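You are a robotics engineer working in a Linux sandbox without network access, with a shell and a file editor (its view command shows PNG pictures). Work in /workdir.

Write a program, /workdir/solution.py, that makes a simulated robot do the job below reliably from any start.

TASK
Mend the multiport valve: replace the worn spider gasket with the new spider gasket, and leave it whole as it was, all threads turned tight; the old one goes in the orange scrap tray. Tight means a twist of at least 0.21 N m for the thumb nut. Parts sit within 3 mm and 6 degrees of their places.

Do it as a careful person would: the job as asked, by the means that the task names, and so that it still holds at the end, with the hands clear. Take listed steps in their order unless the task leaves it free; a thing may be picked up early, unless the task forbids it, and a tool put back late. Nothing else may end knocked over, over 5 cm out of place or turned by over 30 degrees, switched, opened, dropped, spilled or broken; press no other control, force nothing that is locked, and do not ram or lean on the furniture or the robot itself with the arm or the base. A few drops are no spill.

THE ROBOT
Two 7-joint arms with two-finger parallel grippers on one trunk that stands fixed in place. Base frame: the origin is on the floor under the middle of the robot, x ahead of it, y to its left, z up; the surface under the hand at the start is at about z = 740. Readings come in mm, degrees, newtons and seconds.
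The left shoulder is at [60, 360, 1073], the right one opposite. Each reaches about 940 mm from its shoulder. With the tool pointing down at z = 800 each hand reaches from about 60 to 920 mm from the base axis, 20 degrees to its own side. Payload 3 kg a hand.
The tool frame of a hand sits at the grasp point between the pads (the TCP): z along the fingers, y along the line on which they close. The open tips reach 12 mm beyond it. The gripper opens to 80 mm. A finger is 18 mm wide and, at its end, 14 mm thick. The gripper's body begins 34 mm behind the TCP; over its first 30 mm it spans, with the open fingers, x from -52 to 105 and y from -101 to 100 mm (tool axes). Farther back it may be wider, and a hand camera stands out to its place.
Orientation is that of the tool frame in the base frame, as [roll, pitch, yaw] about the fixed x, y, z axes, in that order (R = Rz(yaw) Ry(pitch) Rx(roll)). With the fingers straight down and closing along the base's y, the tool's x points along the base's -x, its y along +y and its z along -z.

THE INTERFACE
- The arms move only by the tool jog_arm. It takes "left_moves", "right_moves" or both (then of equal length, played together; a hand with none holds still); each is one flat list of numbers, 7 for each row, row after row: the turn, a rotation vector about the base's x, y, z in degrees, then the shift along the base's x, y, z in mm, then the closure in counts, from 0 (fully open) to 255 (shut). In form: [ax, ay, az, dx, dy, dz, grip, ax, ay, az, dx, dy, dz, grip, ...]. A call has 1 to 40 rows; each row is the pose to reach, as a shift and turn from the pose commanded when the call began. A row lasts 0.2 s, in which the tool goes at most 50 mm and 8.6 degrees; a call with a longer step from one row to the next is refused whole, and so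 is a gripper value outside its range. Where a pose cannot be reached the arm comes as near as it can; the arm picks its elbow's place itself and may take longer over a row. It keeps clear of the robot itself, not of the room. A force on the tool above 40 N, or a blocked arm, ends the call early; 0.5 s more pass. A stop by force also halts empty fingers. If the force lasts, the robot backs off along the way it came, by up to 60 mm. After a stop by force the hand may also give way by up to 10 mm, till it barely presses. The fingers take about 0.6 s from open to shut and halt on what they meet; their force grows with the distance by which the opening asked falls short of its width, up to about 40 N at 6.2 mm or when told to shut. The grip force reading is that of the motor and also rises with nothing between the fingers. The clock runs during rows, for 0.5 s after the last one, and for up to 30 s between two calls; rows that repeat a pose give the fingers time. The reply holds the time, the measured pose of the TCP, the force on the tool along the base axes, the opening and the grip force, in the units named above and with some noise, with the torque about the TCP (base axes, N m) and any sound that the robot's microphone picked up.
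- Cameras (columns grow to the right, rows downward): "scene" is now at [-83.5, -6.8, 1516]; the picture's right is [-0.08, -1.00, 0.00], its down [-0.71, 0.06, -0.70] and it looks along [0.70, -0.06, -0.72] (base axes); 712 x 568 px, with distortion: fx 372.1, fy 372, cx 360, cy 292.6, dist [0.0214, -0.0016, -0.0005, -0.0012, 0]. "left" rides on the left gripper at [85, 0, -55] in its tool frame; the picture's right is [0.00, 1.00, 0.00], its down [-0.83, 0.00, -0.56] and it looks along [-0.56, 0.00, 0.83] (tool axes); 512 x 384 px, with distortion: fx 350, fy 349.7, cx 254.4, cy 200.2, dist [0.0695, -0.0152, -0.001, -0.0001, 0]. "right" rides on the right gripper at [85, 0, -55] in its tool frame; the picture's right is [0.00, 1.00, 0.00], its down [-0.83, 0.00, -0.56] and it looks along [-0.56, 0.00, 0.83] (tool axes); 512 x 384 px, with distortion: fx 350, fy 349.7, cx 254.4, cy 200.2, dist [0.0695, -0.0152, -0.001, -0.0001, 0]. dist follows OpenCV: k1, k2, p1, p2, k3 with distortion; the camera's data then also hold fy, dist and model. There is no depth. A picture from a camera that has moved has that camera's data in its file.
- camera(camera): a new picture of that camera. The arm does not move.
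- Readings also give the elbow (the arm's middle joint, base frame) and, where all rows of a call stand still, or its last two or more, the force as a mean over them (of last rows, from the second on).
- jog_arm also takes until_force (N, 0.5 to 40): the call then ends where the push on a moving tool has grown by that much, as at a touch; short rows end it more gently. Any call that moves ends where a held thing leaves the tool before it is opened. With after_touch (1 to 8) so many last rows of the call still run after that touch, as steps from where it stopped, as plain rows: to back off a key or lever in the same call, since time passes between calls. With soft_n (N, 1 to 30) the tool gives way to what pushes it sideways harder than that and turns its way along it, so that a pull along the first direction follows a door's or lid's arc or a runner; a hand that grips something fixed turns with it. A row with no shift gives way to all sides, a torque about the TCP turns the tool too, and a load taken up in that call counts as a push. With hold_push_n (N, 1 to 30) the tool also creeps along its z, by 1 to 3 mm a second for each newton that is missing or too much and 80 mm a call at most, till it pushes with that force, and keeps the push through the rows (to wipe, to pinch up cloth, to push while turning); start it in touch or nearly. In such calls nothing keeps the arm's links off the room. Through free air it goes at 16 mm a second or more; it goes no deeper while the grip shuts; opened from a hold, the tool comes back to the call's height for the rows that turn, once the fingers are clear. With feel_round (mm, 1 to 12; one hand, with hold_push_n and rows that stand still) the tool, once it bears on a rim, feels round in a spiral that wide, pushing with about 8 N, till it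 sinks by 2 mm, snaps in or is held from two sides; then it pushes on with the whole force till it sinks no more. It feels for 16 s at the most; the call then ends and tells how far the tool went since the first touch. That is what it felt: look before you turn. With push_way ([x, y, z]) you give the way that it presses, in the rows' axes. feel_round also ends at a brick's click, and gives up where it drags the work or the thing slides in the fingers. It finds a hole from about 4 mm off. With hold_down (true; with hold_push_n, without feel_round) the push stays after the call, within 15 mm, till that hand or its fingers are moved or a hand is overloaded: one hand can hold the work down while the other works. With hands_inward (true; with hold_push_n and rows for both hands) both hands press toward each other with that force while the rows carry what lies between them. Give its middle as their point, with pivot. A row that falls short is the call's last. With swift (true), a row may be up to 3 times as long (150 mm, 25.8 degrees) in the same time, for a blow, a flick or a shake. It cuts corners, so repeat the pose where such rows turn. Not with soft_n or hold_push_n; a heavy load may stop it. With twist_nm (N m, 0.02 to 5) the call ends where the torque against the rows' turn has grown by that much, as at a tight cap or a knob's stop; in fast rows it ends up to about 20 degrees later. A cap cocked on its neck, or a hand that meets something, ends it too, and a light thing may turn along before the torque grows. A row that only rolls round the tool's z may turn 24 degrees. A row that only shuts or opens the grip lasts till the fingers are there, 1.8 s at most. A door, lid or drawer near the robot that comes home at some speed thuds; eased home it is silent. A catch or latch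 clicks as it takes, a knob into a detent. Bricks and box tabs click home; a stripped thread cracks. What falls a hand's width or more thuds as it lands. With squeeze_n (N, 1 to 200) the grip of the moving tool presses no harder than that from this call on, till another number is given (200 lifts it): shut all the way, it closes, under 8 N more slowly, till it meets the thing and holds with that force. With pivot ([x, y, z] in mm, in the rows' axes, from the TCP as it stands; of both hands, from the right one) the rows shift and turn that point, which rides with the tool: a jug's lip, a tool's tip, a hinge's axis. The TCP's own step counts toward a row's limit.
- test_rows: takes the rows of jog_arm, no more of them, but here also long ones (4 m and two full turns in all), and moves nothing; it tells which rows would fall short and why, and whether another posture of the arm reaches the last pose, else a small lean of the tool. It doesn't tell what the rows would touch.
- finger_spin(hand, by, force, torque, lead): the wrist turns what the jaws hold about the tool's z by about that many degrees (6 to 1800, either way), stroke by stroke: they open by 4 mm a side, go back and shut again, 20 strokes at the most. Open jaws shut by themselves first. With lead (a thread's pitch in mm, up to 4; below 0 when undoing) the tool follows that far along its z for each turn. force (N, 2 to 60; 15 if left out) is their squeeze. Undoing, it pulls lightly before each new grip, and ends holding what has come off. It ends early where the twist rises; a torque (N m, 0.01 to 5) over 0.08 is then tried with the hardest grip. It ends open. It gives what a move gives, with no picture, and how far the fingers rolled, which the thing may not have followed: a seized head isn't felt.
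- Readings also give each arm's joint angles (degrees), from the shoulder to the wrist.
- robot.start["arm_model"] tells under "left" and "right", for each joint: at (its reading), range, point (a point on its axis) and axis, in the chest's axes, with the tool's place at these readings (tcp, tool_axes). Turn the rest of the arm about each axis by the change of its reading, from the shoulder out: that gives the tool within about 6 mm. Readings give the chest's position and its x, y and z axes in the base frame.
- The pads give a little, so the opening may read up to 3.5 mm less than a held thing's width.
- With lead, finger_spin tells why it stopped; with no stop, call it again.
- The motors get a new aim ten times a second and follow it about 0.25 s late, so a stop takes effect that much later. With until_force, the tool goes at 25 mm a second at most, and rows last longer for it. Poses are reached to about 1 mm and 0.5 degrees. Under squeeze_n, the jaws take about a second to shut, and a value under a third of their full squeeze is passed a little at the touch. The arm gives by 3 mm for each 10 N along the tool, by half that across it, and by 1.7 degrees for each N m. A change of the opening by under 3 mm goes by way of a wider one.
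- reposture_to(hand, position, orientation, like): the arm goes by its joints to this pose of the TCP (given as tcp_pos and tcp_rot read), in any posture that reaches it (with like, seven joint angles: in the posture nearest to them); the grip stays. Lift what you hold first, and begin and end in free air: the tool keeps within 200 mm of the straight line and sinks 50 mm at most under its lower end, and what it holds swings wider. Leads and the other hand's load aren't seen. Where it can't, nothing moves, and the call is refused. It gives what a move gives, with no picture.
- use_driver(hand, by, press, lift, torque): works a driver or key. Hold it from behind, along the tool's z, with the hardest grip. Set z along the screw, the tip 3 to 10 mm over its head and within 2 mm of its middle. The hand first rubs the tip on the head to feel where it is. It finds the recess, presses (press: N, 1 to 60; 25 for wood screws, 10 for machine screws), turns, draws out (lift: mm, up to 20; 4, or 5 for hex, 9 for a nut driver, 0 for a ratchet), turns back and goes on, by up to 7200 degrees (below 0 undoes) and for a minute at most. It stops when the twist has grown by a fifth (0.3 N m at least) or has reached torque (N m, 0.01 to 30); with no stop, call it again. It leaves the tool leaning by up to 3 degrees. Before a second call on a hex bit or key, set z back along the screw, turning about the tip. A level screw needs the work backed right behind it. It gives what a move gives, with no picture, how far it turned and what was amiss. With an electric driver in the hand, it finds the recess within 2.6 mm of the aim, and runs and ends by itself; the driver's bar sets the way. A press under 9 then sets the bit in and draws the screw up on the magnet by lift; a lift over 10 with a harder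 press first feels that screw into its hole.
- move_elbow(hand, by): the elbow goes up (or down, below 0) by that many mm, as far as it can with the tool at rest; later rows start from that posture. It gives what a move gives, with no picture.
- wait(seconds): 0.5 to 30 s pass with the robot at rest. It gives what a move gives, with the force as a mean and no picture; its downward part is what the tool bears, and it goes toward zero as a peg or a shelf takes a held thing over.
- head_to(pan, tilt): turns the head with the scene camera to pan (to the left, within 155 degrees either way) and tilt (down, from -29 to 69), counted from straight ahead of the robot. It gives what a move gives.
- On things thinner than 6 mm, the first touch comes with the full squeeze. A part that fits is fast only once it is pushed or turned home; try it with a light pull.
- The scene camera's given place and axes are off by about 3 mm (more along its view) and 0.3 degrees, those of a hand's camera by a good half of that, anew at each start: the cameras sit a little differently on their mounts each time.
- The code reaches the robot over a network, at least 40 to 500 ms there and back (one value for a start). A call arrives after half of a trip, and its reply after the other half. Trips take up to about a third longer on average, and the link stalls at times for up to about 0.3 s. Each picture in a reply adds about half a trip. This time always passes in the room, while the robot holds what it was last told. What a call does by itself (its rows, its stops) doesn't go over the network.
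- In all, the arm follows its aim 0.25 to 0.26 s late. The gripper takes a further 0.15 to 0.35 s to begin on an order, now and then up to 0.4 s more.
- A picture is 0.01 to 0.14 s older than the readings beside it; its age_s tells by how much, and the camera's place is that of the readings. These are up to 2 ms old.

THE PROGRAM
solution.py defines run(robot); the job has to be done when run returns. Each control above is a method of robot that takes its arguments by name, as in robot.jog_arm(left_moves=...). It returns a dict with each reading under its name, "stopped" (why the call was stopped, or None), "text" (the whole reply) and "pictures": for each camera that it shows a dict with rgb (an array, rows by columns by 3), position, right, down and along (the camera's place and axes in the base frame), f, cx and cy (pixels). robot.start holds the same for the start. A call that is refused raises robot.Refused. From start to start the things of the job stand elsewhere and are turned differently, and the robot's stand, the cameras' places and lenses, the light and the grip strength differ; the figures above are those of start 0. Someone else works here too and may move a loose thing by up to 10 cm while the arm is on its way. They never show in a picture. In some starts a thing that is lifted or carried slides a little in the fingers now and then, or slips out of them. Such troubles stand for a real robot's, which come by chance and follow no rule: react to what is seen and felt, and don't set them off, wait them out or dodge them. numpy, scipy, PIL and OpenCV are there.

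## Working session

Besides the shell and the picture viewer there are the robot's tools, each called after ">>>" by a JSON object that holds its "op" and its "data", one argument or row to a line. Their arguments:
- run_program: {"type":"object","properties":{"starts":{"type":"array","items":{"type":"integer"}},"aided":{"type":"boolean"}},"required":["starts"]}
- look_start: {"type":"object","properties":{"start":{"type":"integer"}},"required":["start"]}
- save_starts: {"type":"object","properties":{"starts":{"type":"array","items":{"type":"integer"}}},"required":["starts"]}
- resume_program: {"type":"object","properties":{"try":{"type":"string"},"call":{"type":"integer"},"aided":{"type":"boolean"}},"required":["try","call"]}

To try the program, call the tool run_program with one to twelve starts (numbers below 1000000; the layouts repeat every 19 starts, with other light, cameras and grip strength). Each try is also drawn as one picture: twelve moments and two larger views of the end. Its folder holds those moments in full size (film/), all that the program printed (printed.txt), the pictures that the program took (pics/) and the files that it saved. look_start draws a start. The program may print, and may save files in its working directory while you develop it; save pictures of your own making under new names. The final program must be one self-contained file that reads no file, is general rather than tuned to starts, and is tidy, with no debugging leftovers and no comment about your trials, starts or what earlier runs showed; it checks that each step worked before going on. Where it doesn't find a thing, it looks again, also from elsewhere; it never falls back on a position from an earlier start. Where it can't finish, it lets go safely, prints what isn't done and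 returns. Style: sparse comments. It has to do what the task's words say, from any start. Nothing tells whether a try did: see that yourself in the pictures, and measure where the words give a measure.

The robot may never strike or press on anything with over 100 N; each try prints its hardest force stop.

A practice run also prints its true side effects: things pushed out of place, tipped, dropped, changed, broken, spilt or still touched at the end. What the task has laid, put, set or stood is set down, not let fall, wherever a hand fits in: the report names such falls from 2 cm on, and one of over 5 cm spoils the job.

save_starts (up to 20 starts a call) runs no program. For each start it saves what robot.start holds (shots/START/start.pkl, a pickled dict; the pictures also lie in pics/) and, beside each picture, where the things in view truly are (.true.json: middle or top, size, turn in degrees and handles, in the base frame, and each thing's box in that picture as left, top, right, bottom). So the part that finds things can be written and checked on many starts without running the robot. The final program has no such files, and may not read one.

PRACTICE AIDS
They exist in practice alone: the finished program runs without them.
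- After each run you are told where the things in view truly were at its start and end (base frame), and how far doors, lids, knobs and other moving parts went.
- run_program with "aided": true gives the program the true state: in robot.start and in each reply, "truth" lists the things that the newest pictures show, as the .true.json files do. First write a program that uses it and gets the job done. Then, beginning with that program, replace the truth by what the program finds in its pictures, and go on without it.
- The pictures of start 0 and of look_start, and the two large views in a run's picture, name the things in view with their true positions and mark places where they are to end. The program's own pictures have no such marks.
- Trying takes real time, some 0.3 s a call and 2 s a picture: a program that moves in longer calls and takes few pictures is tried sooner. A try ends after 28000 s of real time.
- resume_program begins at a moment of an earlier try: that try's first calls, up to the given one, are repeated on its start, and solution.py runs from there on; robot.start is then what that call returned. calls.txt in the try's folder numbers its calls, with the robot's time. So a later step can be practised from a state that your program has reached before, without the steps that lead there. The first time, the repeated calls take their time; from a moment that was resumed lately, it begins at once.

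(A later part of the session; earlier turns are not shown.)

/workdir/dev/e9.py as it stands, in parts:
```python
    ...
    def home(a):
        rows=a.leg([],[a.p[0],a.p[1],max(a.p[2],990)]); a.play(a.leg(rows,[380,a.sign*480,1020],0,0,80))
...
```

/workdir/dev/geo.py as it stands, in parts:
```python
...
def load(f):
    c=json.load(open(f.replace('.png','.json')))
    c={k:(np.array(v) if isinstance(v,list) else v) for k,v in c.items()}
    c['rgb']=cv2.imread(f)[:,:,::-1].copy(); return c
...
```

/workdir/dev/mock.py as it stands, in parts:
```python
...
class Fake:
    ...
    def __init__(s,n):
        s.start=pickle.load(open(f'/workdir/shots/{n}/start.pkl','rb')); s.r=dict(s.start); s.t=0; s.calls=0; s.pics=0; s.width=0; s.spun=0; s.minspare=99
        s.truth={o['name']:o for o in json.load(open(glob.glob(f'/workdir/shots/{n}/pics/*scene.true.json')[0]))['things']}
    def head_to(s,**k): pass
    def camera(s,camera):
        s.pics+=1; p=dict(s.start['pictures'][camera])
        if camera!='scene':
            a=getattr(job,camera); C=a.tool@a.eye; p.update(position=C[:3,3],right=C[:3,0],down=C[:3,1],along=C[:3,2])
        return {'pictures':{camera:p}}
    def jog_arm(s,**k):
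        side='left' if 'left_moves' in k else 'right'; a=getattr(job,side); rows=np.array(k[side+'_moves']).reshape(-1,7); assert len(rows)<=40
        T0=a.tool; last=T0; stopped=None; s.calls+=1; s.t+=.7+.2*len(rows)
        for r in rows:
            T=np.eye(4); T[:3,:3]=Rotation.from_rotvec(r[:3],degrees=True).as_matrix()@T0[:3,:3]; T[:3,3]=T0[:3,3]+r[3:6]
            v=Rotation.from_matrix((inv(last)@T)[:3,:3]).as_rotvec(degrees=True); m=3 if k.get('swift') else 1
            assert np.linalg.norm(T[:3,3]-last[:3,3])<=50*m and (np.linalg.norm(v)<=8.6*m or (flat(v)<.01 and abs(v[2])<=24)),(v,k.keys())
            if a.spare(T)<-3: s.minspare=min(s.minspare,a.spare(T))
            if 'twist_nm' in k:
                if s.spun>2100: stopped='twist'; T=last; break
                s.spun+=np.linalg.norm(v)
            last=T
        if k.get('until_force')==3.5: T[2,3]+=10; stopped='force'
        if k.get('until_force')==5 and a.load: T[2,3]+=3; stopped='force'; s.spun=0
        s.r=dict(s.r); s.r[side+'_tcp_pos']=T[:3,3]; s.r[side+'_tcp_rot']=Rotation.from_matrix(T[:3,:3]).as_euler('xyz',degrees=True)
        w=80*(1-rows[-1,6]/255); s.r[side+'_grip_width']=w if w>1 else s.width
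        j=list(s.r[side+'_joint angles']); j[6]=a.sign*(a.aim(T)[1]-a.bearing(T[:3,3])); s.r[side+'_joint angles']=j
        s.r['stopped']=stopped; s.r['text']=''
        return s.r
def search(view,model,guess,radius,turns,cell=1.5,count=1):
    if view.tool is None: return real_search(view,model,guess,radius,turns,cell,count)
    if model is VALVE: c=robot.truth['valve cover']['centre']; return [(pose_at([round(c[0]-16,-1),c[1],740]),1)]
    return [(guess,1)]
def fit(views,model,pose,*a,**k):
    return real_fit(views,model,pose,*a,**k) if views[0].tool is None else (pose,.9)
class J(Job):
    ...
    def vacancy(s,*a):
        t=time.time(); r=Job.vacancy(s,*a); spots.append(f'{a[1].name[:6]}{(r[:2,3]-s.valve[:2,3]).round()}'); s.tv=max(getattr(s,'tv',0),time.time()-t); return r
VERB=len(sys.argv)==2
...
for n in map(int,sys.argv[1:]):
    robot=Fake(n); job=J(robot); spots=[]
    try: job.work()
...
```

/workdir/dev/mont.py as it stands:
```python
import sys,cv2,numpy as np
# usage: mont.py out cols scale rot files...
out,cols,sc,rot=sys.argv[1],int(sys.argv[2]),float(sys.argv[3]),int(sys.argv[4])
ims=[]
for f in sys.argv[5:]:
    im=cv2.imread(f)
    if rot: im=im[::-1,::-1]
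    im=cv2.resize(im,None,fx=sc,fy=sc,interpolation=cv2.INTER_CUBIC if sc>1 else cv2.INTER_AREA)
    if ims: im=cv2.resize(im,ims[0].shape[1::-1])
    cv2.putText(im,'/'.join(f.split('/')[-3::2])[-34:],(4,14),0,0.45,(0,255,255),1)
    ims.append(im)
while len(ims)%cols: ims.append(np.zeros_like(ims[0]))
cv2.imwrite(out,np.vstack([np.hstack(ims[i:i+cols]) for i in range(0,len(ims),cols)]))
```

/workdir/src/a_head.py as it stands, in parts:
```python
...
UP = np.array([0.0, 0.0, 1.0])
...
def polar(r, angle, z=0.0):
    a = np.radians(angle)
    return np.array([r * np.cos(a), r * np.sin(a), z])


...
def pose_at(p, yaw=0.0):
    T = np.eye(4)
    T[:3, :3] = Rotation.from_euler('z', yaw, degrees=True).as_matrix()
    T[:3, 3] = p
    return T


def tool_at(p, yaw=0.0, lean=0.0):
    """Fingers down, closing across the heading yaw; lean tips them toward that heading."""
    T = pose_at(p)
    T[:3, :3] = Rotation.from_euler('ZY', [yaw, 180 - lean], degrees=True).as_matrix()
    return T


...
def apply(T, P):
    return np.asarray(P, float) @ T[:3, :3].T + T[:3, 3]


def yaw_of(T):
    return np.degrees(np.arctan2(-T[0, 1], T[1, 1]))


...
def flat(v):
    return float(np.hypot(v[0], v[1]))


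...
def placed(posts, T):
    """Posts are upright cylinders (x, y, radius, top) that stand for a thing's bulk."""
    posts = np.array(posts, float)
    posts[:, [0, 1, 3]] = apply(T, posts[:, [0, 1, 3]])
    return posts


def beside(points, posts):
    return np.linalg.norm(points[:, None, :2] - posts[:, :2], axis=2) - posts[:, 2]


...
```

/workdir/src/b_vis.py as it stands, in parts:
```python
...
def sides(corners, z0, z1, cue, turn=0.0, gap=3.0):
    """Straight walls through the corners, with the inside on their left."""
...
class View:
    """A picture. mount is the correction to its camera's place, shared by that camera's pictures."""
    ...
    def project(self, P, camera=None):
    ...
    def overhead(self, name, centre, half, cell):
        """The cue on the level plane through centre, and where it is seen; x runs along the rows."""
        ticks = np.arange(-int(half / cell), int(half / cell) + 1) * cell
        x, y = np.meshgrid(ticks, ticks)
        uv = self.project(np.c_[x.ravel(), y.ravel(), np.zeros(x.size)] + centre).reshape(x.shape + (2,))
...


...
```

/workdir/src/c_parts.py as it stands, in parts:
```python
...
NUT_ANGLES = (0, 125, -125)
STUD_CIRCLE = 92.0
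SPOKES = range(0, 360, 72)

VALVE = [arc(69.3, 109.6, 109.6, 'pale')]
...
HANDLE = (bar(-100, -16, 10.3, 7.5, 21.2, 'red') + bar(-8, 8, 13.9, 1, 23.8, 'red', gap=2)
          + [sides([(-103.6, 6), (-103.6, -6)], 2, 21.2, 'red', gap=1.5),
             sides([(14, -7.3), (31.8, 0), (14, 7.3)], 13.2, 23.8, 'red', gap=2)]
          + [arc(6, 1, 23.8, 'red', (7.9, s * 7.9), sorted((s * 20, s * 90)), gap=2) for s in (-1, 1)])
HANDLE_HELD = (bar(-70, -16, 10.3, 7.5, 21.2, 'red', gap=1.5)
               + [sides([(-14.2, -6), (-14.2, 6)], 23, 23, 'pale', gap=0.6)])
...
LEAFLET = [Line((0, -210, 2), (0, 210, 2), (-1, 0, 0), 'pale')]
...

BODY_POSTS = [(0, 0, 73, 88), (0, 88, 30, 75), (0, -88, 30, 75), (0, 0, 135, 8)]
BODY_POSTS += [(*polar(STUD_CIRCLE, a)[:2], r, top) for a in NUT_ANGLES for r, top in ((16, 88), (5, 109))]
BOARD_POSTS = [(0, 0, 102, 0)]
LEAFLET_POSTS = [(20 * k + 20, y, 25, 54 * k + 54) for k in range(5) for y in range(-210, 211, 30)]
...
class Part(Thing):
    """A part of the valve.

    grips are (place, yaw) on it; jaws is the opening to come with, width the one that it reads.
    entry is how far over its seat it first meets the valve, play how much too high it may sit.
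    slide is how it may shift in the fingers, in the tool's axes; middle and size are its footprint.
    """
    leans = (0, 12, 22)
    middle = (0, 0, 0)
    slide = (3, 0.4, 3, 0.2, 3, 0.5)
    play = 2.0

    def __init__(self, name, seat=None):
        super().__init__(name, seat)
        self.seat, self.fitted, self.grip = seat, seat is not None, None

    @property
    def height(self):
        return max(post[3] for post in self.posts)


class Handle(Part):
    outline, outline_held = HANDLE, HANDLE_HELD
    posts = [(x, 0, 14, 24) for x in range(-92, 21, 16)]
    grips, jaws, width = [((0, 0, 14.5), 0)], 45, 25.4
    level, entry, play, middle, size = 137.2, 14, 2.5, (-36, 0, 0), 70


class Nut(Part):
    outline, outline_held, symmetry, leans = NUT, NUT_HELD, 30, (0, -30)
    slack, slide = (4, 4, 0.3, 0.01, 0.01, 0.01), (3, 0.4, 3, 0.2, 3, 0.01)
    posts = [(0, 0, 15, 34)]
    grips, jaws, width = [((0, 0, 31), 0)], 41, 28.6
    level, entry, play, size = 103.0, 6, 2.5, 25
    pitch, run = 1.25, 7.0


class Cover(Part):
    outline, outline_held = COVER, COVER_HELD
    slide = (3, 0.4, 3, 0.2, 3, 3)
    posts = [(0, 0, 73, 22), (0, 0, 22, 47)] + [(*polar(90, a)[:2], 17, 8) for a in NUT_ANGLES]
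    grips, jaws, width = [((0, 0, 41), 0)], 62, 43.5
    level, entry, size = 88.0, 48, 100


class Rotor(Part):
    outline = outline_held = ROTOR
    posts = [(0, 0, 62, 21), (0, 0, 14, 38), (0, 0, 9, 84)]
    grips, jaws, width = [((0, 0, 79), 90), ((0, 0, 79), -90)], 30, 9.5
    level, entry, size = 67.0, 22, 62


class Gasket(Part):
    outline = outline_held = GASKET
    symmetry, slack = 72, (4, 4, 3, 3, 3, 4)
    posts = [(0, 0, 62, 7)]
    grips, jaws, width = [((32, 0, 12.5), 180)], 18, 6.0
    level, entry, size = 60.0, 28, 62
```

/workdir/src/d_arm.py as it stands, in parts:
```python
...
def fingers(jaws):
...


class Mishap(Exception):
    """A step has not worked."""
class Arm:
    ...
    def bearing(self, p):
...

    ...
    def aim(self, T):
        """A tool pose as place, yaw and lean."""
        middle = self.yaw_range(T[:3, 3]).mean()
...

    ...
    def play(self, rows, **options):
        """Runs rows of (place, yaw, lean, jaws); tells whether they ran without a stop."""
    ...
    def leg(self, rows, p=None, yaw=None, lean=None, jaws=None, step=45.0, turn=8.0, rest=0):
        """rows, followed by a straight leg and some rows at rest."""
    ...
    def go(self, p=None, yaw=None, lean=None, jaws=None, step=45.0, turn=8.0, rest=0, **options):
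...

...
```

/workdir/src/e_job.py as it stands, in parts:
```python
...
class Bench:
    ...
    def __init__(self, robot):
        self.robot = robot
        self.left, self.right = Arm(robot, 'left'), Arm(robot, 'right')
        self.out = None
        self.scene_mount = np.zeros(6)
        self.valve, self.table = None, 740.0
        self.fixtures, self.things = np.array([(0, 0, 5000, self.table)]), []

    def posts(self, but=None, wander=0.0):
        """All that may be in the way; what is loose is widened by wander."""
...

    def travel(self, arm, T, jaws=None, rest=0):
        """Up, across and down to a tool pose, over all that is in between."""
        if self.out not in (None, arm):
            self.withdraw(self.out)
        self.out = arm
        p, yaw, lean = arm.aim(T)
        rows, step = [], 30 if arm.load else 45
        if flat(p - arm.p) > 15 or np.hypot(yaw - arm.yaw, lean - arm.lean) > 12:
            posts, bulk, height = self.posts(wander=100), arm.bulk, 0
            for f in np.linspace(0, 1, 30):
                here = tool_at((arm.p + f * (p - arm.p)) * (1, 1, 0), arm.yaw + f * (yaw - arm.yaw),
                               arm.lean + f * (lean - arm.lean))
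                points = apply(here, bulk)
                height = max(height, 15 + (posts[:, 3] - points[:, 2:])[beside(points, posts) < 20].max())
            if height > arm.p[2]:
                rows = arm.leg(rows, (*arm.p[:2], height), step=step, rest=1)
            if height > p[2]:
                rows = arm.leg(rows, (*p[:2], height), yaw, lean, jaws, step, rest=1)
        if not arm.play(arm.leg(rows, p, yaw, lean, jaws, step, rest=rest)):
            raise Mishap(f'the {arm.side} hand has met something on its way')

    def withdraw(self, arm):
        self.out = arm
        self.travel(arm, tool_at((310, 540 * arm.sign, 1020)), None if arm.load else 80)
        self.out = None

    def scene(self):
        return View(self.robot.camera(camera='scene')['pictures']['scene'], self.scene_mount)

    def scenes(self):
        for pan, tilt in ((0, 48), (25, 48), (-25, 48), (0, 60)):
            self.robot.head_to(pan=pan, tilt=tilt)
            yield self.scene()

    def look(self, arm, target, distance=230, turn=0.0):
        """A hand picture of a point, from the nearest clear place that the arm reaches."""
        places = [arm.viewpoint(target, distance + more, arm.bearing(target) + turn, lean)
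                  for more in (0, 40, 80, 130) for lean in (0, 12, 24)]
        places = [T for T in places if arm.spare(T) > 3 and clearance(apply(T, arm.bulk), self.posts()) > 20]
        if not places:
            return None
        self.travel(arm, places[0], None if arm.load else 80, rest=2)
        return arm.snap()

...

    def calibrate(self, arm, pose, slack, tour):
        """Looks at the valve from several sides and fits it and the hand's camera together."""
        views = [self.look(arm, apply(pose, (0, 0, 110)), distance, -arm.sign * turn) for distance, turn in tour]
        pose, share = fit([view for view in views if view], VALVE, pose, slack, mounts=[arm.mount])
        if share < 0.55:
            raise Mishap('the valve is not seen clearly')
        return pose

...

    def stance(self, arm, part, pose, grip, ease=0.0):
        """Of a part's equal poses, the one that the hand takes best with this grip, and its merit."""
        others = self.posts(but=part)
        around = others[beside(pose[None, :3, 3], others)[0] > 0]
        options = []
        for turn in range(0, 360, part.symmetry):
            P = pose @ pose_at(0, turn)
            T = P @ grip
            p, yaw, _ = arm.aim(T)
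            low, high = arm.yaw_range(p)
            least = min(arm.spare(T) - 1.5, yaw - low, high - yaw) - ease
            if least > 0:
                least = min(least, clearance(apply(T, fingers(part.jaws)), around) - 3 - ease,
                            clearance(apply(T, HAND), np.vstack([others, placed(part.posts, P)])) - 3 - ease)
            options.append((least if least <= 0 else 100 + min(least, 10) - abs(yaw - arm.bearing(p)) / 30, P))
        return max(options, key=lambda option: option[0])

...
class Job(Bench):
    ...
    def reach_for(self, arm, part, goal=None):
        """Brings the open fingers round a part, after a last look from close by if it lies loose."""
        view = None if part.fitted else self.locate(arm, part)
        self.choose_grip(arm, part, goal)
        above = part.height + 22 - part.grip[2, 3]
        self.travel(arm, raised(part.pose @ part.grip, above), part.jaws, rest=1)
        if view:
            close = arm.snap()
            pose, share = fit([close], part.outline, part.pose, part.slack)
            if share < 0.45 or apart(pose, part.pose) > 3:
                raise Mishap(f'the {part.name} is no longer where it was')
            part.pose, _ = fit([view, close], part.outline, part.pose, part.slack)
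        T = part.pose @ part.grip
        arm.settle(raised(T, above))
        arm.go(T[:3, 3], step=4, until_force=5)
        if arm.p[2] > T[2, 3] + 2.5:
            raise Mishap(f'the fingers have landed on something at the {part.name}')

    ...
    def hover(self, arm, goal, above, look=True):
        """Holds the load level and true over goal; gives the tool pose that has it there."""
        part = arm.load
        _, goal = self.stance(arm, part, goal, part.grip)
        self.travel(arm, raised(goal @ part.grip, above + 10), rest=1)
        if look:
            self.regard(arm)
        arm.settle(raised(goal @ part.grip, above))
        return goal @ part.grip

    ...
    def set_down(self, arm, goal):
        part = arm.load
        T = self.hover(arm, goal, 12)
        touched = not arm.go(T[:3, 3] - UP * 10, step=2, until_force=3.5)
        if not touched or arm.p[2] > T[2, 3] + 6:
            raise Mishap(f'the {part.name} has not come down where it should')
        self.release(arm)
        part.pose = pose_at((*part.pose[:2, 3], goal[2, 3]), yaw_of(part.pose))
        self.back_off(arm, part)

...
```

View /workdir/dev/m.png

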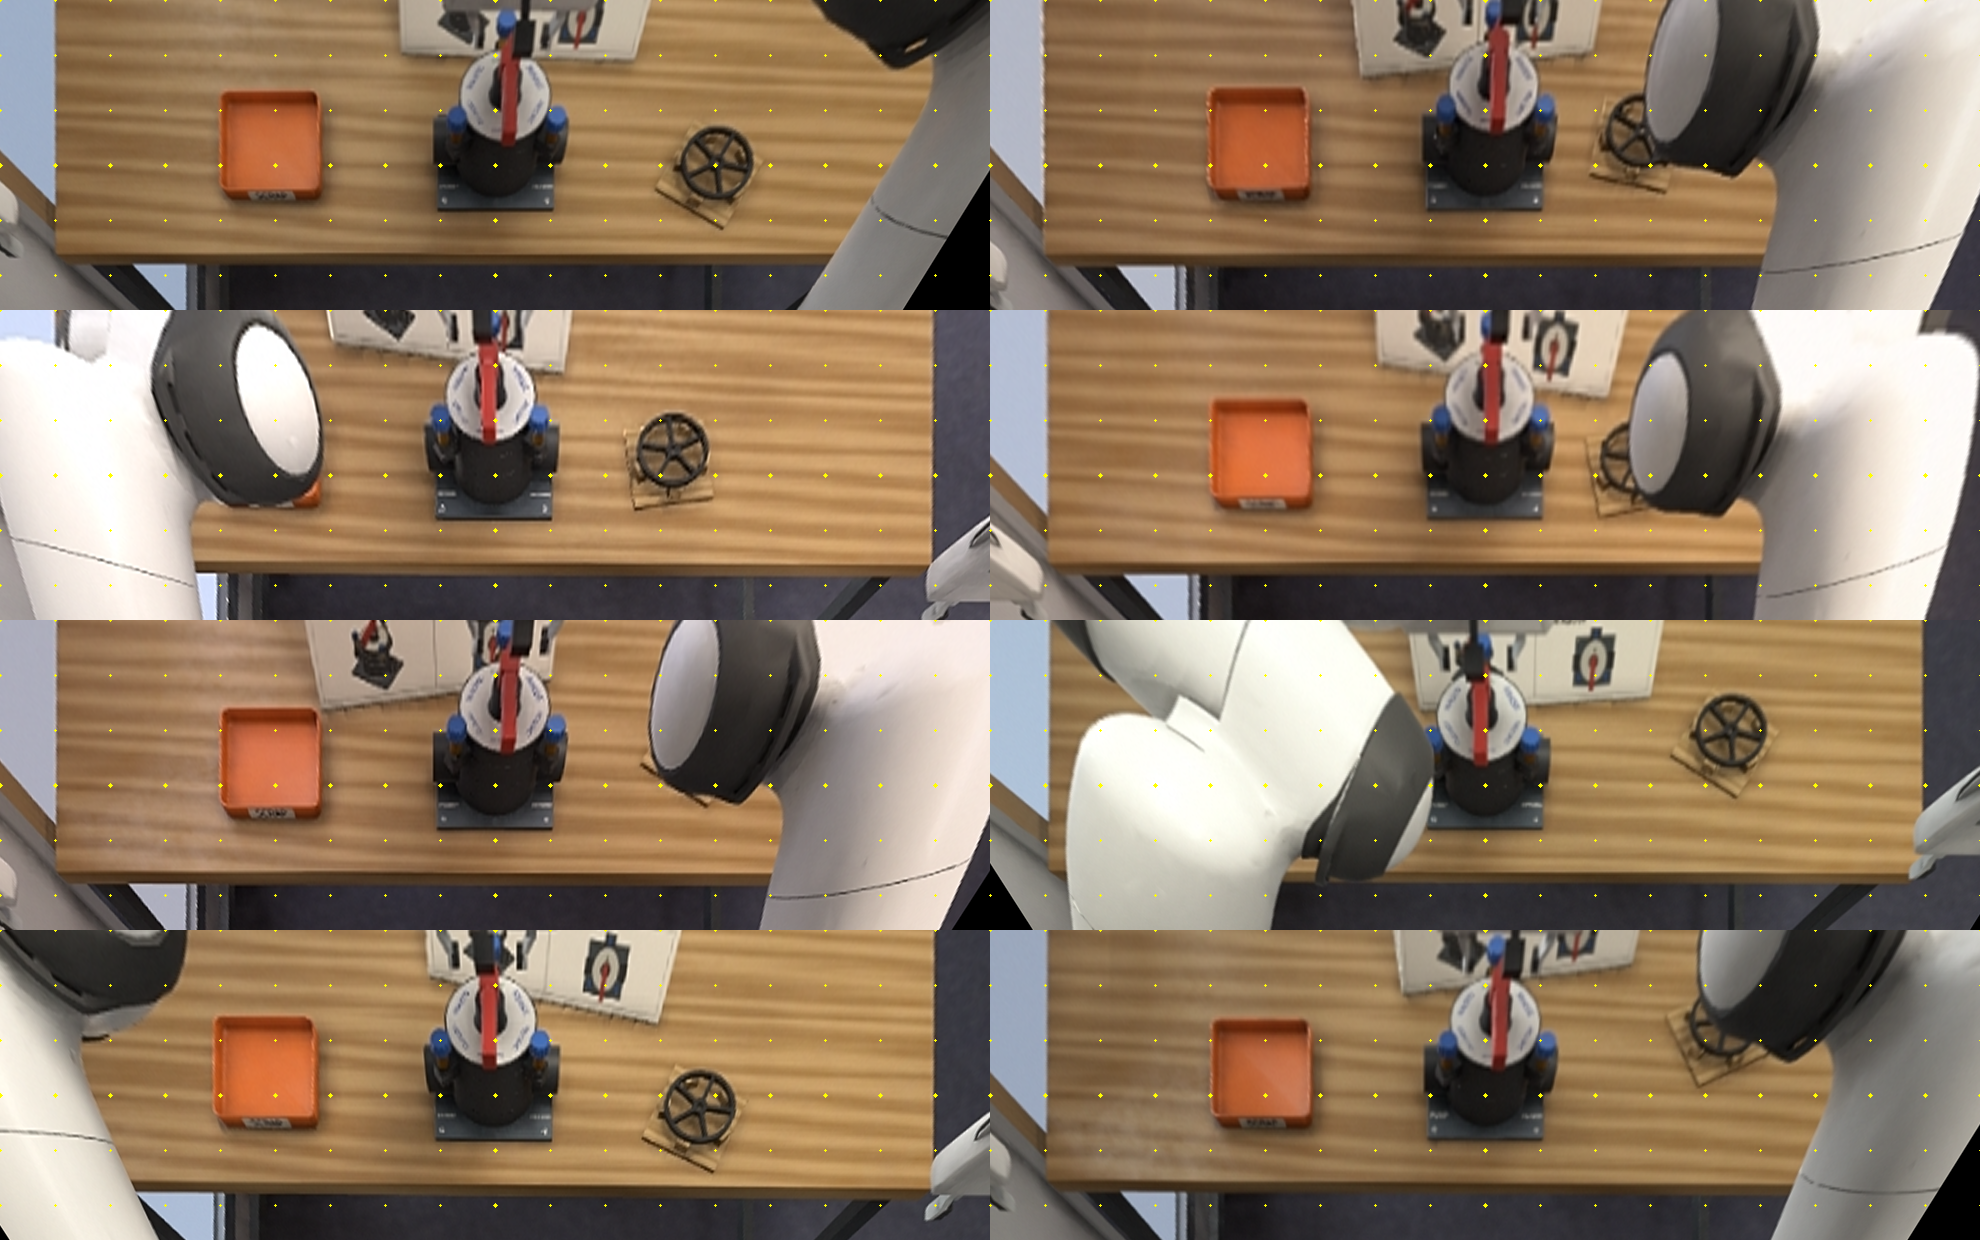

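```bash
cd /workdir; python3 - <<'E'
s=open('src/e_job.py').read()
a=s.index("    def calibrate(self"); b=s.index("    def stance(self")
s=s[:a]+'''    def tour(self, arm, pose, stops):
        """Pictures of the valve from several sides."""
        views = [self.look(arm, apply(pose, (0, 0, height)), distance, -arm.sign * turn)
                 for height, distance, turn in stops]
        return [view for view in views if view]

    def calibrate(self, arm, views, pose, slack):
        """Fits the valve and the place of the hand's camera together."""
        pose, share = fit(views, VALVE, pose, slack, mounts=[arm.mount]) if views else (pose, 0)
        if share < 0.55:
            raise Mishap('the valve is not seen clearly')
        return pose

    def touch(self, arm, p):
        """The height of the top near p, felt with the shut fingers."""
        self.travel(arm, tool_at(p + UP * 22, arm.bearing(p)), 0, rest=2)
        if arm.go(p + UP * 4, step=1, until_force=4):
            raise Mishap('the fingers feel nothing where they should')
        height = arm.p[2] - 12
        arm.go(p + UP * 25)
        return height

    def survey(self):
        """Finds the valve and what stands round it; gives the arm that is nearer and the scene."""
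        self.fixtures[0, 3] += 200
        for arm in (self.left, self.right):
            self.withdraw(arm)
        self.fixtures[0, 3] = self.table
        for scene in self.scenes():
            [(rough, score)] = search(scene, VALVE, pose_at((750, 0, self.table)), 650, range(0, 360, 8), 3)
            if score > 0.4:
                break
        else:
            raise Mishap('the valve is not found')
        ground = self.fixtures
        [(leaflet, score)] = search(scene, LEAFLET, pose_at(rough[:3, 3] + (200, 0, 0)), 300, range(-40, 41, 4), 4)
        leaflet, _ = fit([scene], LEAFLET, leaflet, (8, 8, 0.5, 0.01, 0.01, 5), reaches=(5, 3, 2.5))
        standing = placed(LEAFLET_POSTS, leaflet) if score > 0.35 else np.zeros((0, 4))
        self.fixtures = np.vstack([ground, standing, placed([(0, 0, 120, 165)], rough)])

        near = self.left if rough[1, 3] > 0 else self.right
        views = self.tour(near, rough, [(110, 280, -40)])
        if not views:
            raise Mishap('the valve is out of reach')
        [(pose, _)] = search(views[0], VALVE, rough, 50, range(-12, 13, 3))
        pose, _ = fit(views, VALVE, pose, (5, 5, 10, 0.01, 0.01, 3))
        views += self.tour(near, pose, [(150, 150, turn) for turn in (-90, 180, 90, 0)])
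        pose = self.calibrate(near, views, pose, (5, 5, 8, 0.01, 0.01, 3))
        pose[2, 3] = self.touch(near, apply(pose, polar(STUD_CIRCLE, 125 * near.sign, NUT_TOP))) - NUT_TOP
        pose = self.calibrate(near, views, pose, (5, 5, 0.1, 0.01, 0.01, 3))
        if near is self.left:
            views = self.tour(self.right, pose, [(110, 240, -35), (110, 300, 0), (110, 240, 35)])
            self.calibrate(self.right, views, pose, (0.01,) * 6)

        self.valve, self.table = pose, pose[2, 3]
        shift = pose[:3, 3] - rough[:3, 3]
        self.scene_mount[:3] = scene.given[:3, :3].T @ shift
        ground[0, 3] = self.table
        self.fixtures = np.vstack([ground, placed(standing, pose_at(shift)), placed(BODY_POSTS, pose)])
        self.chart(scene)
        return near, scene

    def chart(self, scene, half=900, cell=5):
        """Notes the bare places on the table and how much room there is round each."""
        centre = self.valve[:3, 3]
        warm, seen = scene.overhead('warm', centre, half, cell)
        red, _ = scene.overhead('red', centre, half, cell)
        x, y = np.meshgrid(*[np.arange(-half, half + 1, cell)] * 2)
        ring = seen & (np.abs(np.hypot(x, y) - 150) < 8) & (x < 0)
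        bare = seen & (warm > 0.5 * np.median(warm[ring])) & (red < np.median(red[ring]) + 0.15)
        _, patches = cv2.connectedComponents(bare.astype(np.uint8))
        top = np.argwhere(np.isin(patches, patches[ring & bare]))[:, ::-1].astype(np.int32)
        top = cv2.fillConvexPoly(np.zeros(bare.shape, np.uint8), cv2.convexHull(top), 1)
        room = cv2.distanceTransform(bare & cv2.erode(top, np.ones((13, 13))), cv2.DIST_L2, 5) * cell
        self.places = (np.dstack([x, y, 0 * x]) + centre)[::2, ::2][room[::2, ::2] > 25]
        self.room = lambda points: map_coordinates(room, ((points - centre)[:, 1::-1].T + half) / cell, order=1)

    def vacancy(self, arm, part, coming):
        """A bare place on the table for the part that leaves room for the parts to come."""
        reach = np.linalg.norm((self.places - arm.shoulder)[:, :2], axis=1)
        cost = np.linalg.norm(self.places - self.valve[:3, 3], axis=1) + 3 * np.maximum(reach - 700, 0)
        places = self.places[[i for i in np.argsort(cost) if reach[i] < 785]]
        turn = pose_at(0, yaw_of(self.valve))
        queue = sorted([part] + coming, key=lambda other: -other.size)
        for margin, wanted in ((40, queue), (25, queue), (10, queue), (10, [part])):
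            taken, plan = self.posts()[1:], {}
            for other in wanted:
                footprint, free = np.array(other.posts + [(0, 0, other.jaws / 2 + 16, 0)]), places
                for x, y, r, _ in placed(footprint, turn):
                    points = free + (x, y, 0)
                    free = free[np.minimum(self.room(points), beside(points, taken).min(1)) > r + margin]
                grip = other.grip if other is arm.load else tool_at(*other.grips[0])
                stances = (self.stance(arm, other, pose_at(place) @ turn, grip, ease=10) for place in free[:300])
                plan[other] = next((pose for merit, pose in stances if merit > 0), None)
                if plan[other] is None:
                    break
                taken = np.vstack([taken, placed(footprint, plan[other])])
            else:
                return plan[part]
        raise Mishap(f'there is no room for the {part.name}')

'''+s[b:]
s=s.replace('''        self.valve, self.table = None, 740.0
''','''        self.valve, self.table = None, 740.0
        self.places = self.room = None
''')
s=s.replace('''    def scene(self):
        return View(self.robot.camera(camera='scene')['pictures']['scene'], self.scene_mount)

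''','').replace("            yield self.scene()\n","            yield View(self.robot.camera(camera='scene')['pictures']['scene'], self.scene_mount)\n")
s=s.replace('''        T = self.hover(arm, goal, 12)
        touched = not arm.go(T[:3, 3] - UP * 10, step=2, until_force=3.5)
''','''        T = self.hover(arm, goal, 50)
        rows = arm.leg(arm.leg([], T[:3, 3] + UP * 10, step=5), T[:3, 3] - UP * 10, step=2)
        touched = not arm.play(rows, until_force=3.5)
''')
open('src/e_job.py','w').write(s)
s=open('src/c_parts.py').read()
s=s.replace("STUD_CIRCLE = 92.0\n","STUD_CIRCLE = 92.0\nNUT_TOP = 130.0\n")
s=s.replace("slide is how it may shift in the fingers, in the tool's axes; middle and size are its footprint.","slide is how it may shift in the fingers, in the tool's axes.")
s=s.replace("    middle = (0, 0, 0)\n","")
s=s.replace("level, entry, play, middle, size = 137.2, 14, 2.5, (-36, 0, 0), 70","level, entry, play = 137.2, 14, 2.5")
s=s.replace("level, entry, play, size = 103.0, 6, 2.5, 25","level, entry, play = 103.0, 6, 2.5")
s=s.replace("level, entry, size = 88.0, 48, 100","level, entry = 88.0, 48").replace("level, entry, size = 67.0, 22, 62","level, entry = 67.0, 22").replace("level, entry, size = 60.0, 28, 62","level, entry = 60.0, 28")
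s=s.replace('''        return max(post[3] for post in self.posts)
''','''        return max(post[3] for post in self.posts)

    @property
    def size(self):
        return sum(post[2] ** 2 for post in self.posts)
''')
s=s.replace("BOARD_POSTS = [(0, 0, 102, 0)]","BOARD_POSTS = [(0, 0, 100, 0)]")
open('src/c_parts.py','w').write(s)
s=open('dev/mock.py').read()
s=s.replace("        if camera!='scene':","""        if camera=='scene' and s.home: p=json.load(open(s.home.replace('.png','.json'))); p['rgb']=cv2.imread(s.home)[:,:,::-1].copy()
        if camera!='scene':""").replace("        s.truth={o","        s.home=(sorted(glob.glob(f'/workdir/runs/016_start{n}/pics/*scene.png'))+[None,None])[1]\n        s.truth={o")
s=s.replace("        if k.get('until_force')==3.5","        if k.get('until_force')==4: T[2,3]+=8; stopped='force'\n        if k.get('until_force')==3.5")
open('dev/mock.py','w').write(s)
E
(python3 dev/mock.py 0 4 5 12 > /tmp/m1.txt 2>&1 &  python3 dev/mock.py 13 17 7 2 > /tmp/m2.txt 2>&1; wait); cat /tmp/m1.txt /tmp/m2.txt
```

```text
0 [ 680. -110.] right t 750 calls 248 pics 38 minspare 99 plan s 0.1 handle[ 110. -270.] thumb [  90. -180.] thumb [ 30. 180.] thumb [-100. -510.] cover[ -60. -210.] rotor[  30. -590.]
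   grip thumb nut 1 right [ 872. -110.  867.] 150 -30 15
   swing [152.1 230.1]
   grip worn gasket left [754.1 -91.2 812.5] -36 12 13
   grip thumb nut 1 right [ 690. -270.  771.] 60 -30 86
   grip thumb nut 1 right [ 872. -110.  874.] 150 -30 16
   swing [152.1 230.1]
4 [ 780. -110.] right t 876 calls 309 pics 38 minspare 99 plan s 0.1 handle[ -30. -540.] thumb [ -90. -160.] thumb [-110. -220.] thumb [ -80. -610.] cover[ -70. -420.] rotor[-90. 190.]
   grip thumb nut 1 left [872.  40. 867.] -210 -30 18
   swing [-234.5 -156.5]
Trouble: there is no room for the rotor.
FAIL there is no room for the rotor
5 [780.  40.] left t 373 calls 117 pics 15 minspare -6 plan s 0.1 handle[-30. 240.] thumb [-90. 160.] thumb [ 30. 180.] thumb [-110. -150.] cover[-70. 580.]
   grip thumb nut 1 right [872. -60. 867.] 210 -30 25
   swing [155.3 233.3]
Trouble: there is no room for the rotor.
FAIL there is no room for the rotor
12 [780. -60.] right t 359 calls 112 pics 12 minspare 99 plan s 0.1 handle[ -40. -420.] thumb [ -90. -160.] thumb [-110.  150.] thumb [-110. -350.] cover[ -70. -540.]
   grip thumb nut 1 right [ 872. -110.  867.] 150 -30 15
   swing [152.1 230.1]
   grip worn gasket left [754.1 -91.2 812.5] -36 12 13
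   grip thumb nut 1 right [670.  40. 771.] -30 -30 12
   grip thumb nut 1 right [ 872. -110.  874.] 150 -30 16
   swing [152.1 230.1]
13 [ 780. -110.] right t 877 calls 309 pics 38 minspare -80 plan s 0.1 handle[ -30. -560.] thumb [-110.  150.] thumb [ -90. -350.] thumb [-110.  220.] cover[ -60. -210.] rotor[ -80. -460.]
17 [680.  40.] left t 750 calls 253 pics 41 minspare 99 plan s 0.1 handle[130. 260.] thumb [-100. -160.] thumb [ 80. 180.] thumb [ -40. -190.] cover[-70. 210.] rotor[-10. 600.]
   grip thumb nut 1 left [822.  40. 867.] -150 -30 31
   swing [-235.8 -157.8]
   grip thumb nut 1 left [ 620. -110.  771.] 30 -30 21
   grip thumb nut 1 left [822.  40. 874.] -150 -30 31
   swing [-235.8 -157.8]
7 [730.  40.] left t 881 calls 314 pics 41 minspare -74 plan s 0.1 handle[-30. 670.] thumb [-110. -150.] thumb [ 90. 180.] thumb [ 80. 250.] cover[-60. 210.] rotor[-80. 570.]
2 [ 730. -110.] right t 757 calls 248 pics 38 minspare 99 plan s 0.2 handle[ -30. -470.] thumb [-100.  160.] thumb [ -50. -380.] thumb [-90. 240.] cover[ -40. -230.] rotor[ -10. -590.]
```

```bash
cd /workdir; cat >> dev/mock.py <<'E'
    sc=.6; im=top2(robot,job,sc) if 0 else None
    if robot.home:
        v=View(robot.camera('scene')['pictures']['scene'],job.scene_mount); V=job.valve[:3,3]
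        g=lambda n,h:(h-(np.arange(int(n*sc))+.5)/sc)
        Y,X=np.meshgrid(g(1700,850),g(500,270)); P=np.c_[X.ravel(),Y.ravel(),0*X.ravel()]+V
        uv=v.project(P).reshape(X.shape+(2,)).astype(np.float32); im=cv2.remap(v.rgb[:,:,::-1].astype(np.uint8),uv[...,0],uv[...,1],1)
        im[(job.room(P)<3).reshape(X.shape)]//=2
        px=lambda x,y:(int((850-y+V[1])*sc),int((270-x+V[0])*sc))
        cv2.circle(im,px(*job.main.shoulder[:2]),int(785*sc),(0,255,255),1)
        for x,y,r,_ in np.vstack([job.fixtures[1:]]+parked): cv2.circle(im,px(x,y),int(r*sc),(0,255,0),1)
        cv2.imwrite(f'/tmp/plan{n}.png',im)
E
sed -i 's/spots=\[\]$/spots=[]; parked=[]/; s/r=Job.vacancy(s,\*a); /r=Job.vacancy(s,*a); parked.append(placed(a[1].posts,r)); /' dev/mock.py
(python3 dev/mock.py 0 4 5 12 > /tmp/m1.txt 2>&1 &  python3 dev/mock.py 13 17 7 2 > /tmp/m2.txt 2>&1; wait); tail -3 /tmp/m1.txt; python3 dev/mont.py dev/m.png 2 1 0 /tmp/plan{0,4,5,12,13,17,7,2}.png
```

```text
Trouble: there is no room for the rotor.
FAIL there is no room for the rotor
12 [780. -60.] right t 359 calls 112 pics 12 minspare 99 plan s 0.1 handle[ -40. -420.] thumb [ -90. -160.] thumb [-110.  150.] thumb [-110. -350.] cover[ -70. -540.]
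```

View /workdir/dev/m.png

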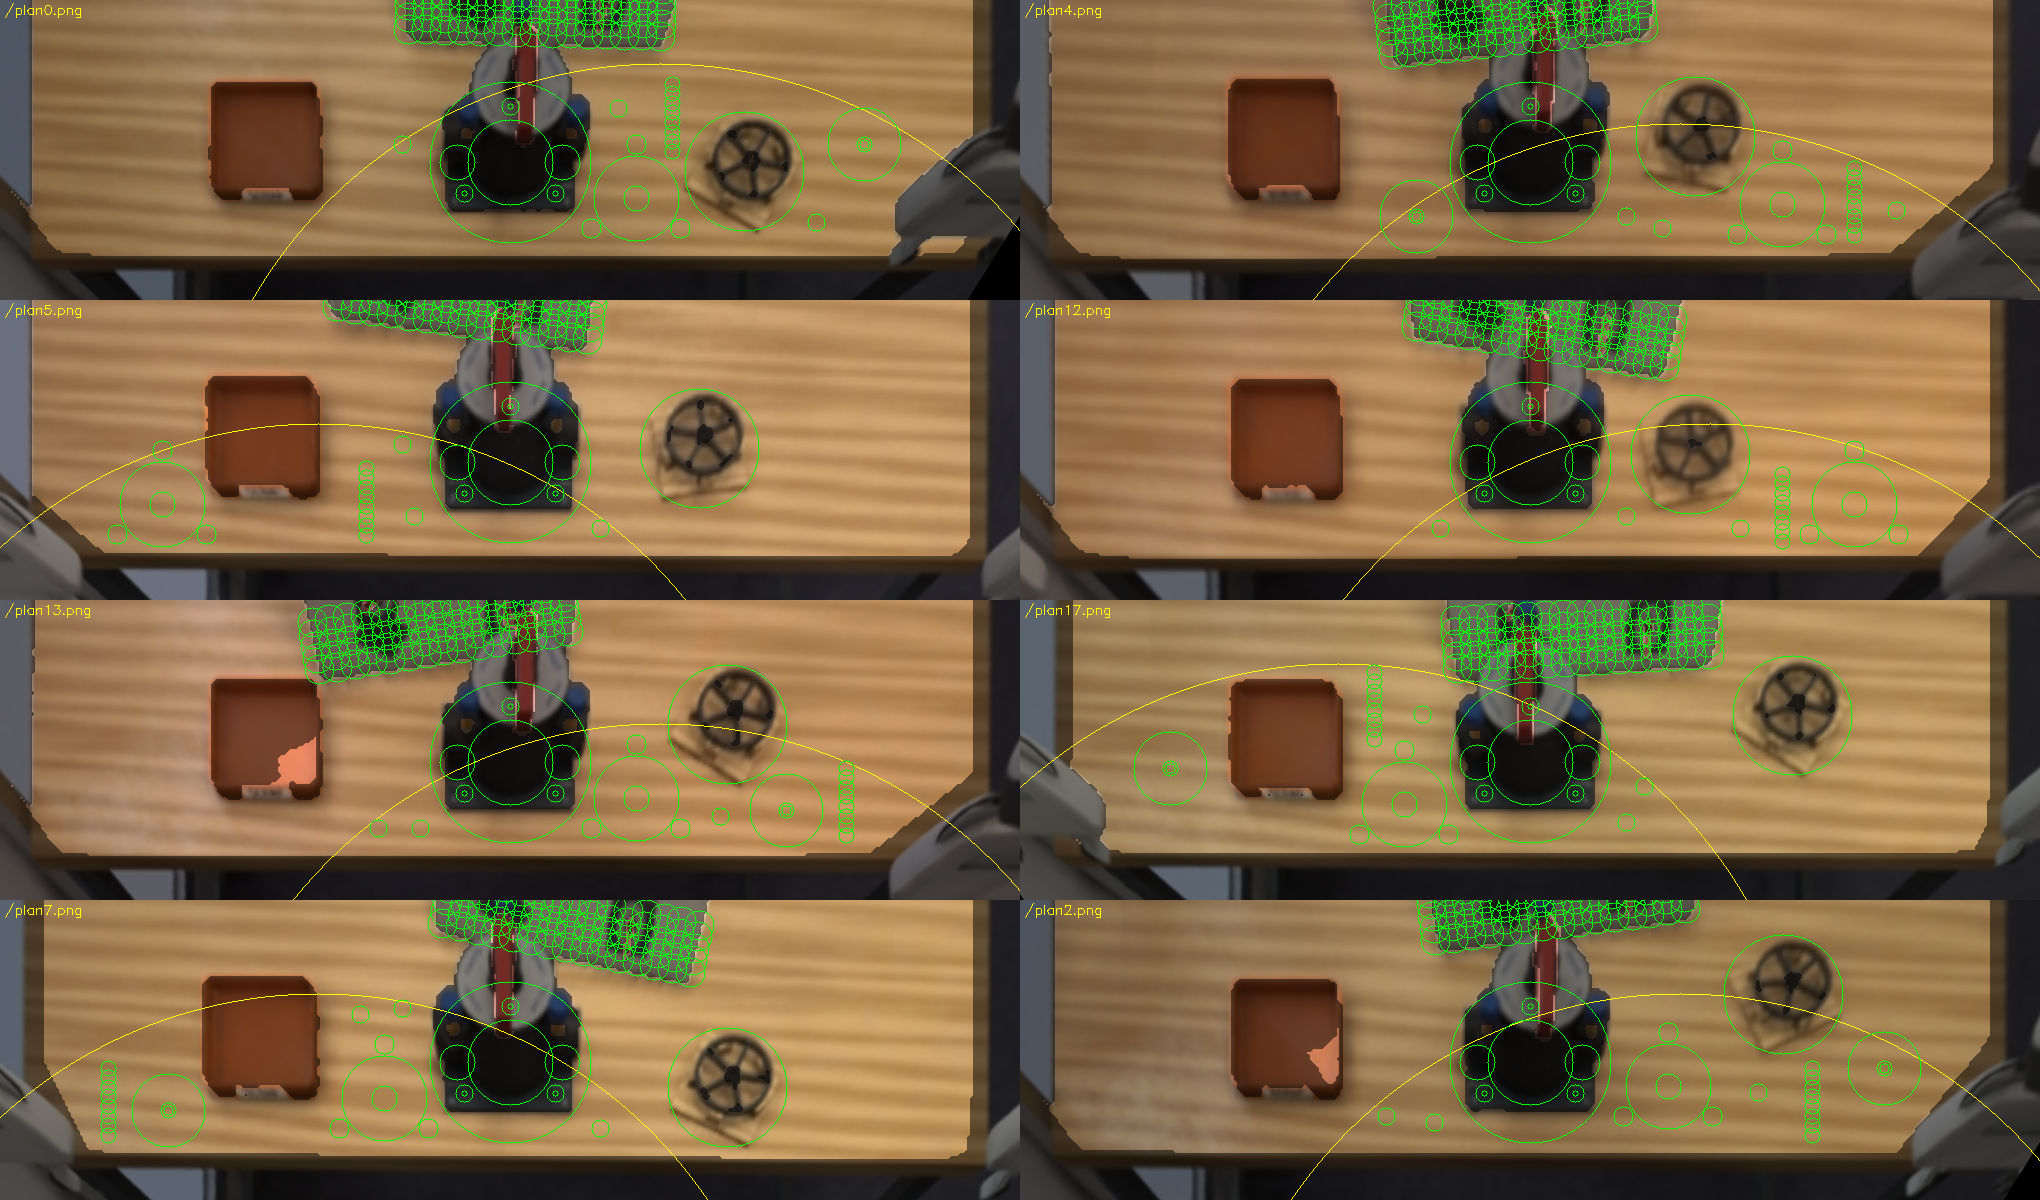

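```bash
cd /workdir; python3 - <<'E'
s=open('src/e_job.py').read()
a=s.index("    def vacancy(self"); b=s.index("    def stance(self")
s=s[:a]+'''    def berth(self, arm, part, places, taken, margin):
        """The first of the places where the part and the hand have room, as a pose and a footprint."""
        footprint = part.posts + [(0, 0, part.jaws / 2 + 16, 0)]
        grip = part.grip if part is arm.load else tool_at(*part.grips[0])
        for turn in part.parked:
            turn, free = pose_at(0, yaw_of(self.valve) + turn), places
            for x, y, r, _ in placed(footprint, turn):
                points = free + (x, y, 0)
                free = free[np.minimum(self.room(points), beside(points, taken).min(1)) > r + margin]
            for place in free[:300]:
                merit, pose = self.stance(arm, part, pose_at(place) @ turn, grip, ease=10)
                if merit > 0:
                    return pose, placed(footprint, pose)
        return None, None

    def vacancy(self, arm, part, coming):
        """A bare place on the table for the part that leaves room for the parts to come."""
        reach = np.linalg.norm((self.places - arm.shoulder)[:, :2], axis=1)
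        cost = np.linalg.norm(self.places - self.valve[:3, 3], axis=1) + 3 * np.maximum(reach - 700, 0)
        places = self.places[[i for i in np.argsort(cost) if reach[i] < 785]]
        queue = sorted([part] + coming, key=lambda other: -other.size)
        for wanted in (queue, [part]):
            taken, plan = self.posts()[1:], {}
            for most in (35, 22, 10):
                taken, plan = self.posts()[1:], {}
                for other in wanted:
                    berths = (self.berth(arm, other, places, taken, margin) for margin in (35, 22, 10) if margin <= most)
                    plan[other], footprint = next((b for b in berths if b[0] is not None), (None, None))
                    if footprint is None:
                        break
                    taken = np.vstack([taken, footprint])
                else:
                    return plan[part]
        raise Mishap(f'there is no room for the {part.name}')

'''.replace("            taken, plan = self.posts()[1:], {}\n            for most","            for most")+s[b:]

a=s.index("    def travel(self"); b=s.index("    def withdraw(self")
s=s[:a]+'''    def travel(self, arm, T, jaws=None, rest=0):
        """Up, across and down to a tool pose, over all that is in between."""
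        if self.out not in (None, arm):
            self.withdraw(self.out)
        self.out = arm
        start, end = np.array([*arm.p, arm.yaw, arm.lean]), np.hstack(arm.aim(T))
        way = [start, end]
        if flat(end - start) > 15 or flat((end - start)[3:]) > 12:
            if abs(end[3] - start[3]) > 40 and min(start[4], end[4]) < -15:
                inner = (start + end)[:2] / 2 - arm.shoulder[:2]
                inner = arm.shoulder[:2] + inner * min(1, 700 / flat(inner))
                way[1:1] = [np.array([*inner, 0, yaw, 0]) for yaw in (start[3], end[3])]
            height = self.headroom(arm, way)
            way = [np.array([x, y, max(z, height), yaw, lean]) for x, y, z, yaw, lean in way] + [end]
        rows = []
        for i, (last, point) in enumerate(zip([start] + way, way)):
            if np.abs(point - last).max() > 1e-6:
                rows = arm.leg(rows, point[:3], *point[3:], jaws if i else None, 30 if arm.load else 45, rest=1)
        if not arm.play(arm.leg(rows, jaws=jaws, rest=rest)[:-1] if rows else arm.leg([], jaws=jaws)):
            raise Mishap(f'the {arm.side} hand has met something on its way')

    def headroom(self, arm, way):
        """The height at which the hand and its load clear everything along a way."""
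        posts, bulk, height = self.posts(wander=100), arm.bulk, 0
        for a, b in zip(way, way[1:]):
            for x, y, _, yaw, lean in np.linspace(a, b, 30):
                points = apply(tool_at((x, y, 0), yaw, lean), bulk)
                height = max(height, 15 + (posts[:, 3] - points[:, 2:])[beside(points, posts) < 20].max())
        return height

'''+s[b:]
s=s.replace("        if not arm.play(arm.leg(rows, jaws=jaws, rest=rest)[:-1] if rows else arm.leg([], jaws=jaws)):\n","        if not arm.play(arm.leg(rows, jaws=jaws) if steady or not rows else rows):\n")
s=s.replace("def travel(self, arm, T, jaws=None, rest=0):","def travel(self, arm, T, jaws=None, steady=False):")
s=s.replace("80, rest=2)","80, steady=True)").replace("0, rest=2)\n        if arm.go(p + UP * 4","0, steady=True)\n        if arm.go(p + UP * 4").replace("part.jaws, rest=1)","part.jaws, steady=True)").replace("above + 10), rest=1)","above + 10))")
s=s.replace('''            p, yaw, _ = arm.aim(T)
            low, high''','''            p, yaw, lean = arm.aim(T)
            handy = arm.bearing(p) - (180 * arm.sign if lean < -15 else 0)
            low, high''').replace("abs(yaw - arm.bearing(p)) / 30","abs(yaw - handy) / 15")
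open('src/e_job.py','w').write(s)
s=open('src/c_parts.py').read()
s=s.replace(", (0, 0, 135, 8)]","]")
s=s.replace("    leans = (0, 12, 22)\n","    leans, parked = (0, 12, 22), (0,)\n")
s=s.replace("    outline, outline_held = HANDLE, HANDLE_HELD\n","    outline, outline_held, parked = HANDLE, HANDLE_HELD, (0, 45, -45, 90, -90)\n")
open('src/c_parts.py','w').write(s)
E
(python3 dev/mock.py 0 4 5 12 > /tmp/m1.txt 2>&1 &  python3 dev/mock.py 13 17 7 2 > /tmp/m2.txt 2>&1; wait); cat /tmp/m1.txt /tmp/m2.txt; python3 dev/mont.py dev/m.png 2 1 0 /tmp/plan{0,4,5,12,13,17,7,2}.png
```

```text
0 [ 680. -110.] right t 759 calls 248 pics 38 minspare 99 plan s 0.1 handle[  0. 220.] thumb [  80. -210.] thumb [ -80. -550.] thumb [ 150. -330.] cover[  70. -600.] rotor[ -60. -190.]
   grip thumb nut 1 right [ 872. -110.  867.] 210 -30 40
   swing [152.1 230.1]
   grip worn gasket left [754.1 -91.2 812.5] -36 12 13
   grip thumb nut 1 right [ 690. -270.  771.] 180 -30 229
   grip thumb nut 1 right [ 872. -110.  874.] 180 -30 40
   swing [152.1 230.1]
4 [ 780. -110.] right t 898 calls 312 pics 38 minspare 99 plan s 0.4 handle[ -30. -540.] thumb [ -90. -160.] thumb [ -60. -620.] thumb [-110. -220.] cover[ -70. -420.] rotor[-80. 190.]
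   grip thumb nut 1 left [872.  40. 867.] -210 -30 18
   swing [-234.5 -156.5]
Trouble: there is no room for the cover.
FAIL there is no room for the cover
5 [780.  40.] left t 358 calls 109 pics 14 minspare -6 plan s 0.1 handle[-10. 580.] thumb [-50. 180.] thumb [ 30. 220.] thumb [-60. 670.]
   grip thumb nut 1 right [872. -60. 867.] 210 -30 25
   swing [155.3 233.3]
Trouble: there is no room for the cover.
FAIL there is no room for the cover
12 [780. -60.] right t 351 calls 104 pics 11 minspare 99 plan s 0.4 handle[ -10. -440.] thumb [ -60. -530.] thumb [ -80. -620.] thumb [  30. -530.]
   grip thumb nut 1 right [ 872. -110.  867.] 210 -30 40
   swing [152.1 230.1]
   grip worn gasket left [754.1 -91.2 812.5] -36 12 13
   grip thumb nut 1 right [700.  70. 771.] 180 -30 90
   grip thumb nut 1 right [ 872. -110.  874.] 180 -30 40
   swing [152.1 230.1]
13 [ 780. -110.] right t 903 calls 312 pics 38 minspare 99 plan s 0.3 handle[ -30. -560.] thumb [-80. 180.] thumb [ -40. -640.] thumb [ -90. -350.] cover[ -60. -210.] rotor[ -80. -460.]
17 [680.  40.] left t 759 calls 253 pics 41 minspare 99 plan s 0.2 handle[ 70. 210.] thumb [ -80. -180.] thumb [-90. 160.] thumb [-90. 240.] cover[ 60. 630.] rotor[-80. 570.]
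   grip thumb nut 1 left [822.  40. 867.] -210 -30 65
   swing [-235.8 -157.8]
   grip thumb nut 1 left [ 650. -140.  771.] -180 -30 83
   grip thumb nut 1 left [822.  40. 874.] -210 -30 65
   swing [-235.8 -157.8]
7 [730.  40.] left t 900 calls 316 pics 41 minspare 99 plan s 0.2 handle[-30. 670.] thumb [ -80. -180.] thumb [-80. 570.] thumb [100. 240.] cover[-60. 210.] rotor[ 60. 600.]
2 [ 730. -110.] right t 766 calls 248 pics 38 minspare 99 plan s 0.1 handle[-40. 190.] thumb [ -60. -390.] thumb [   0. -650.] thumb [-100.  150.] cover[ -40. -230.] rotor[ -50. -540.]
```

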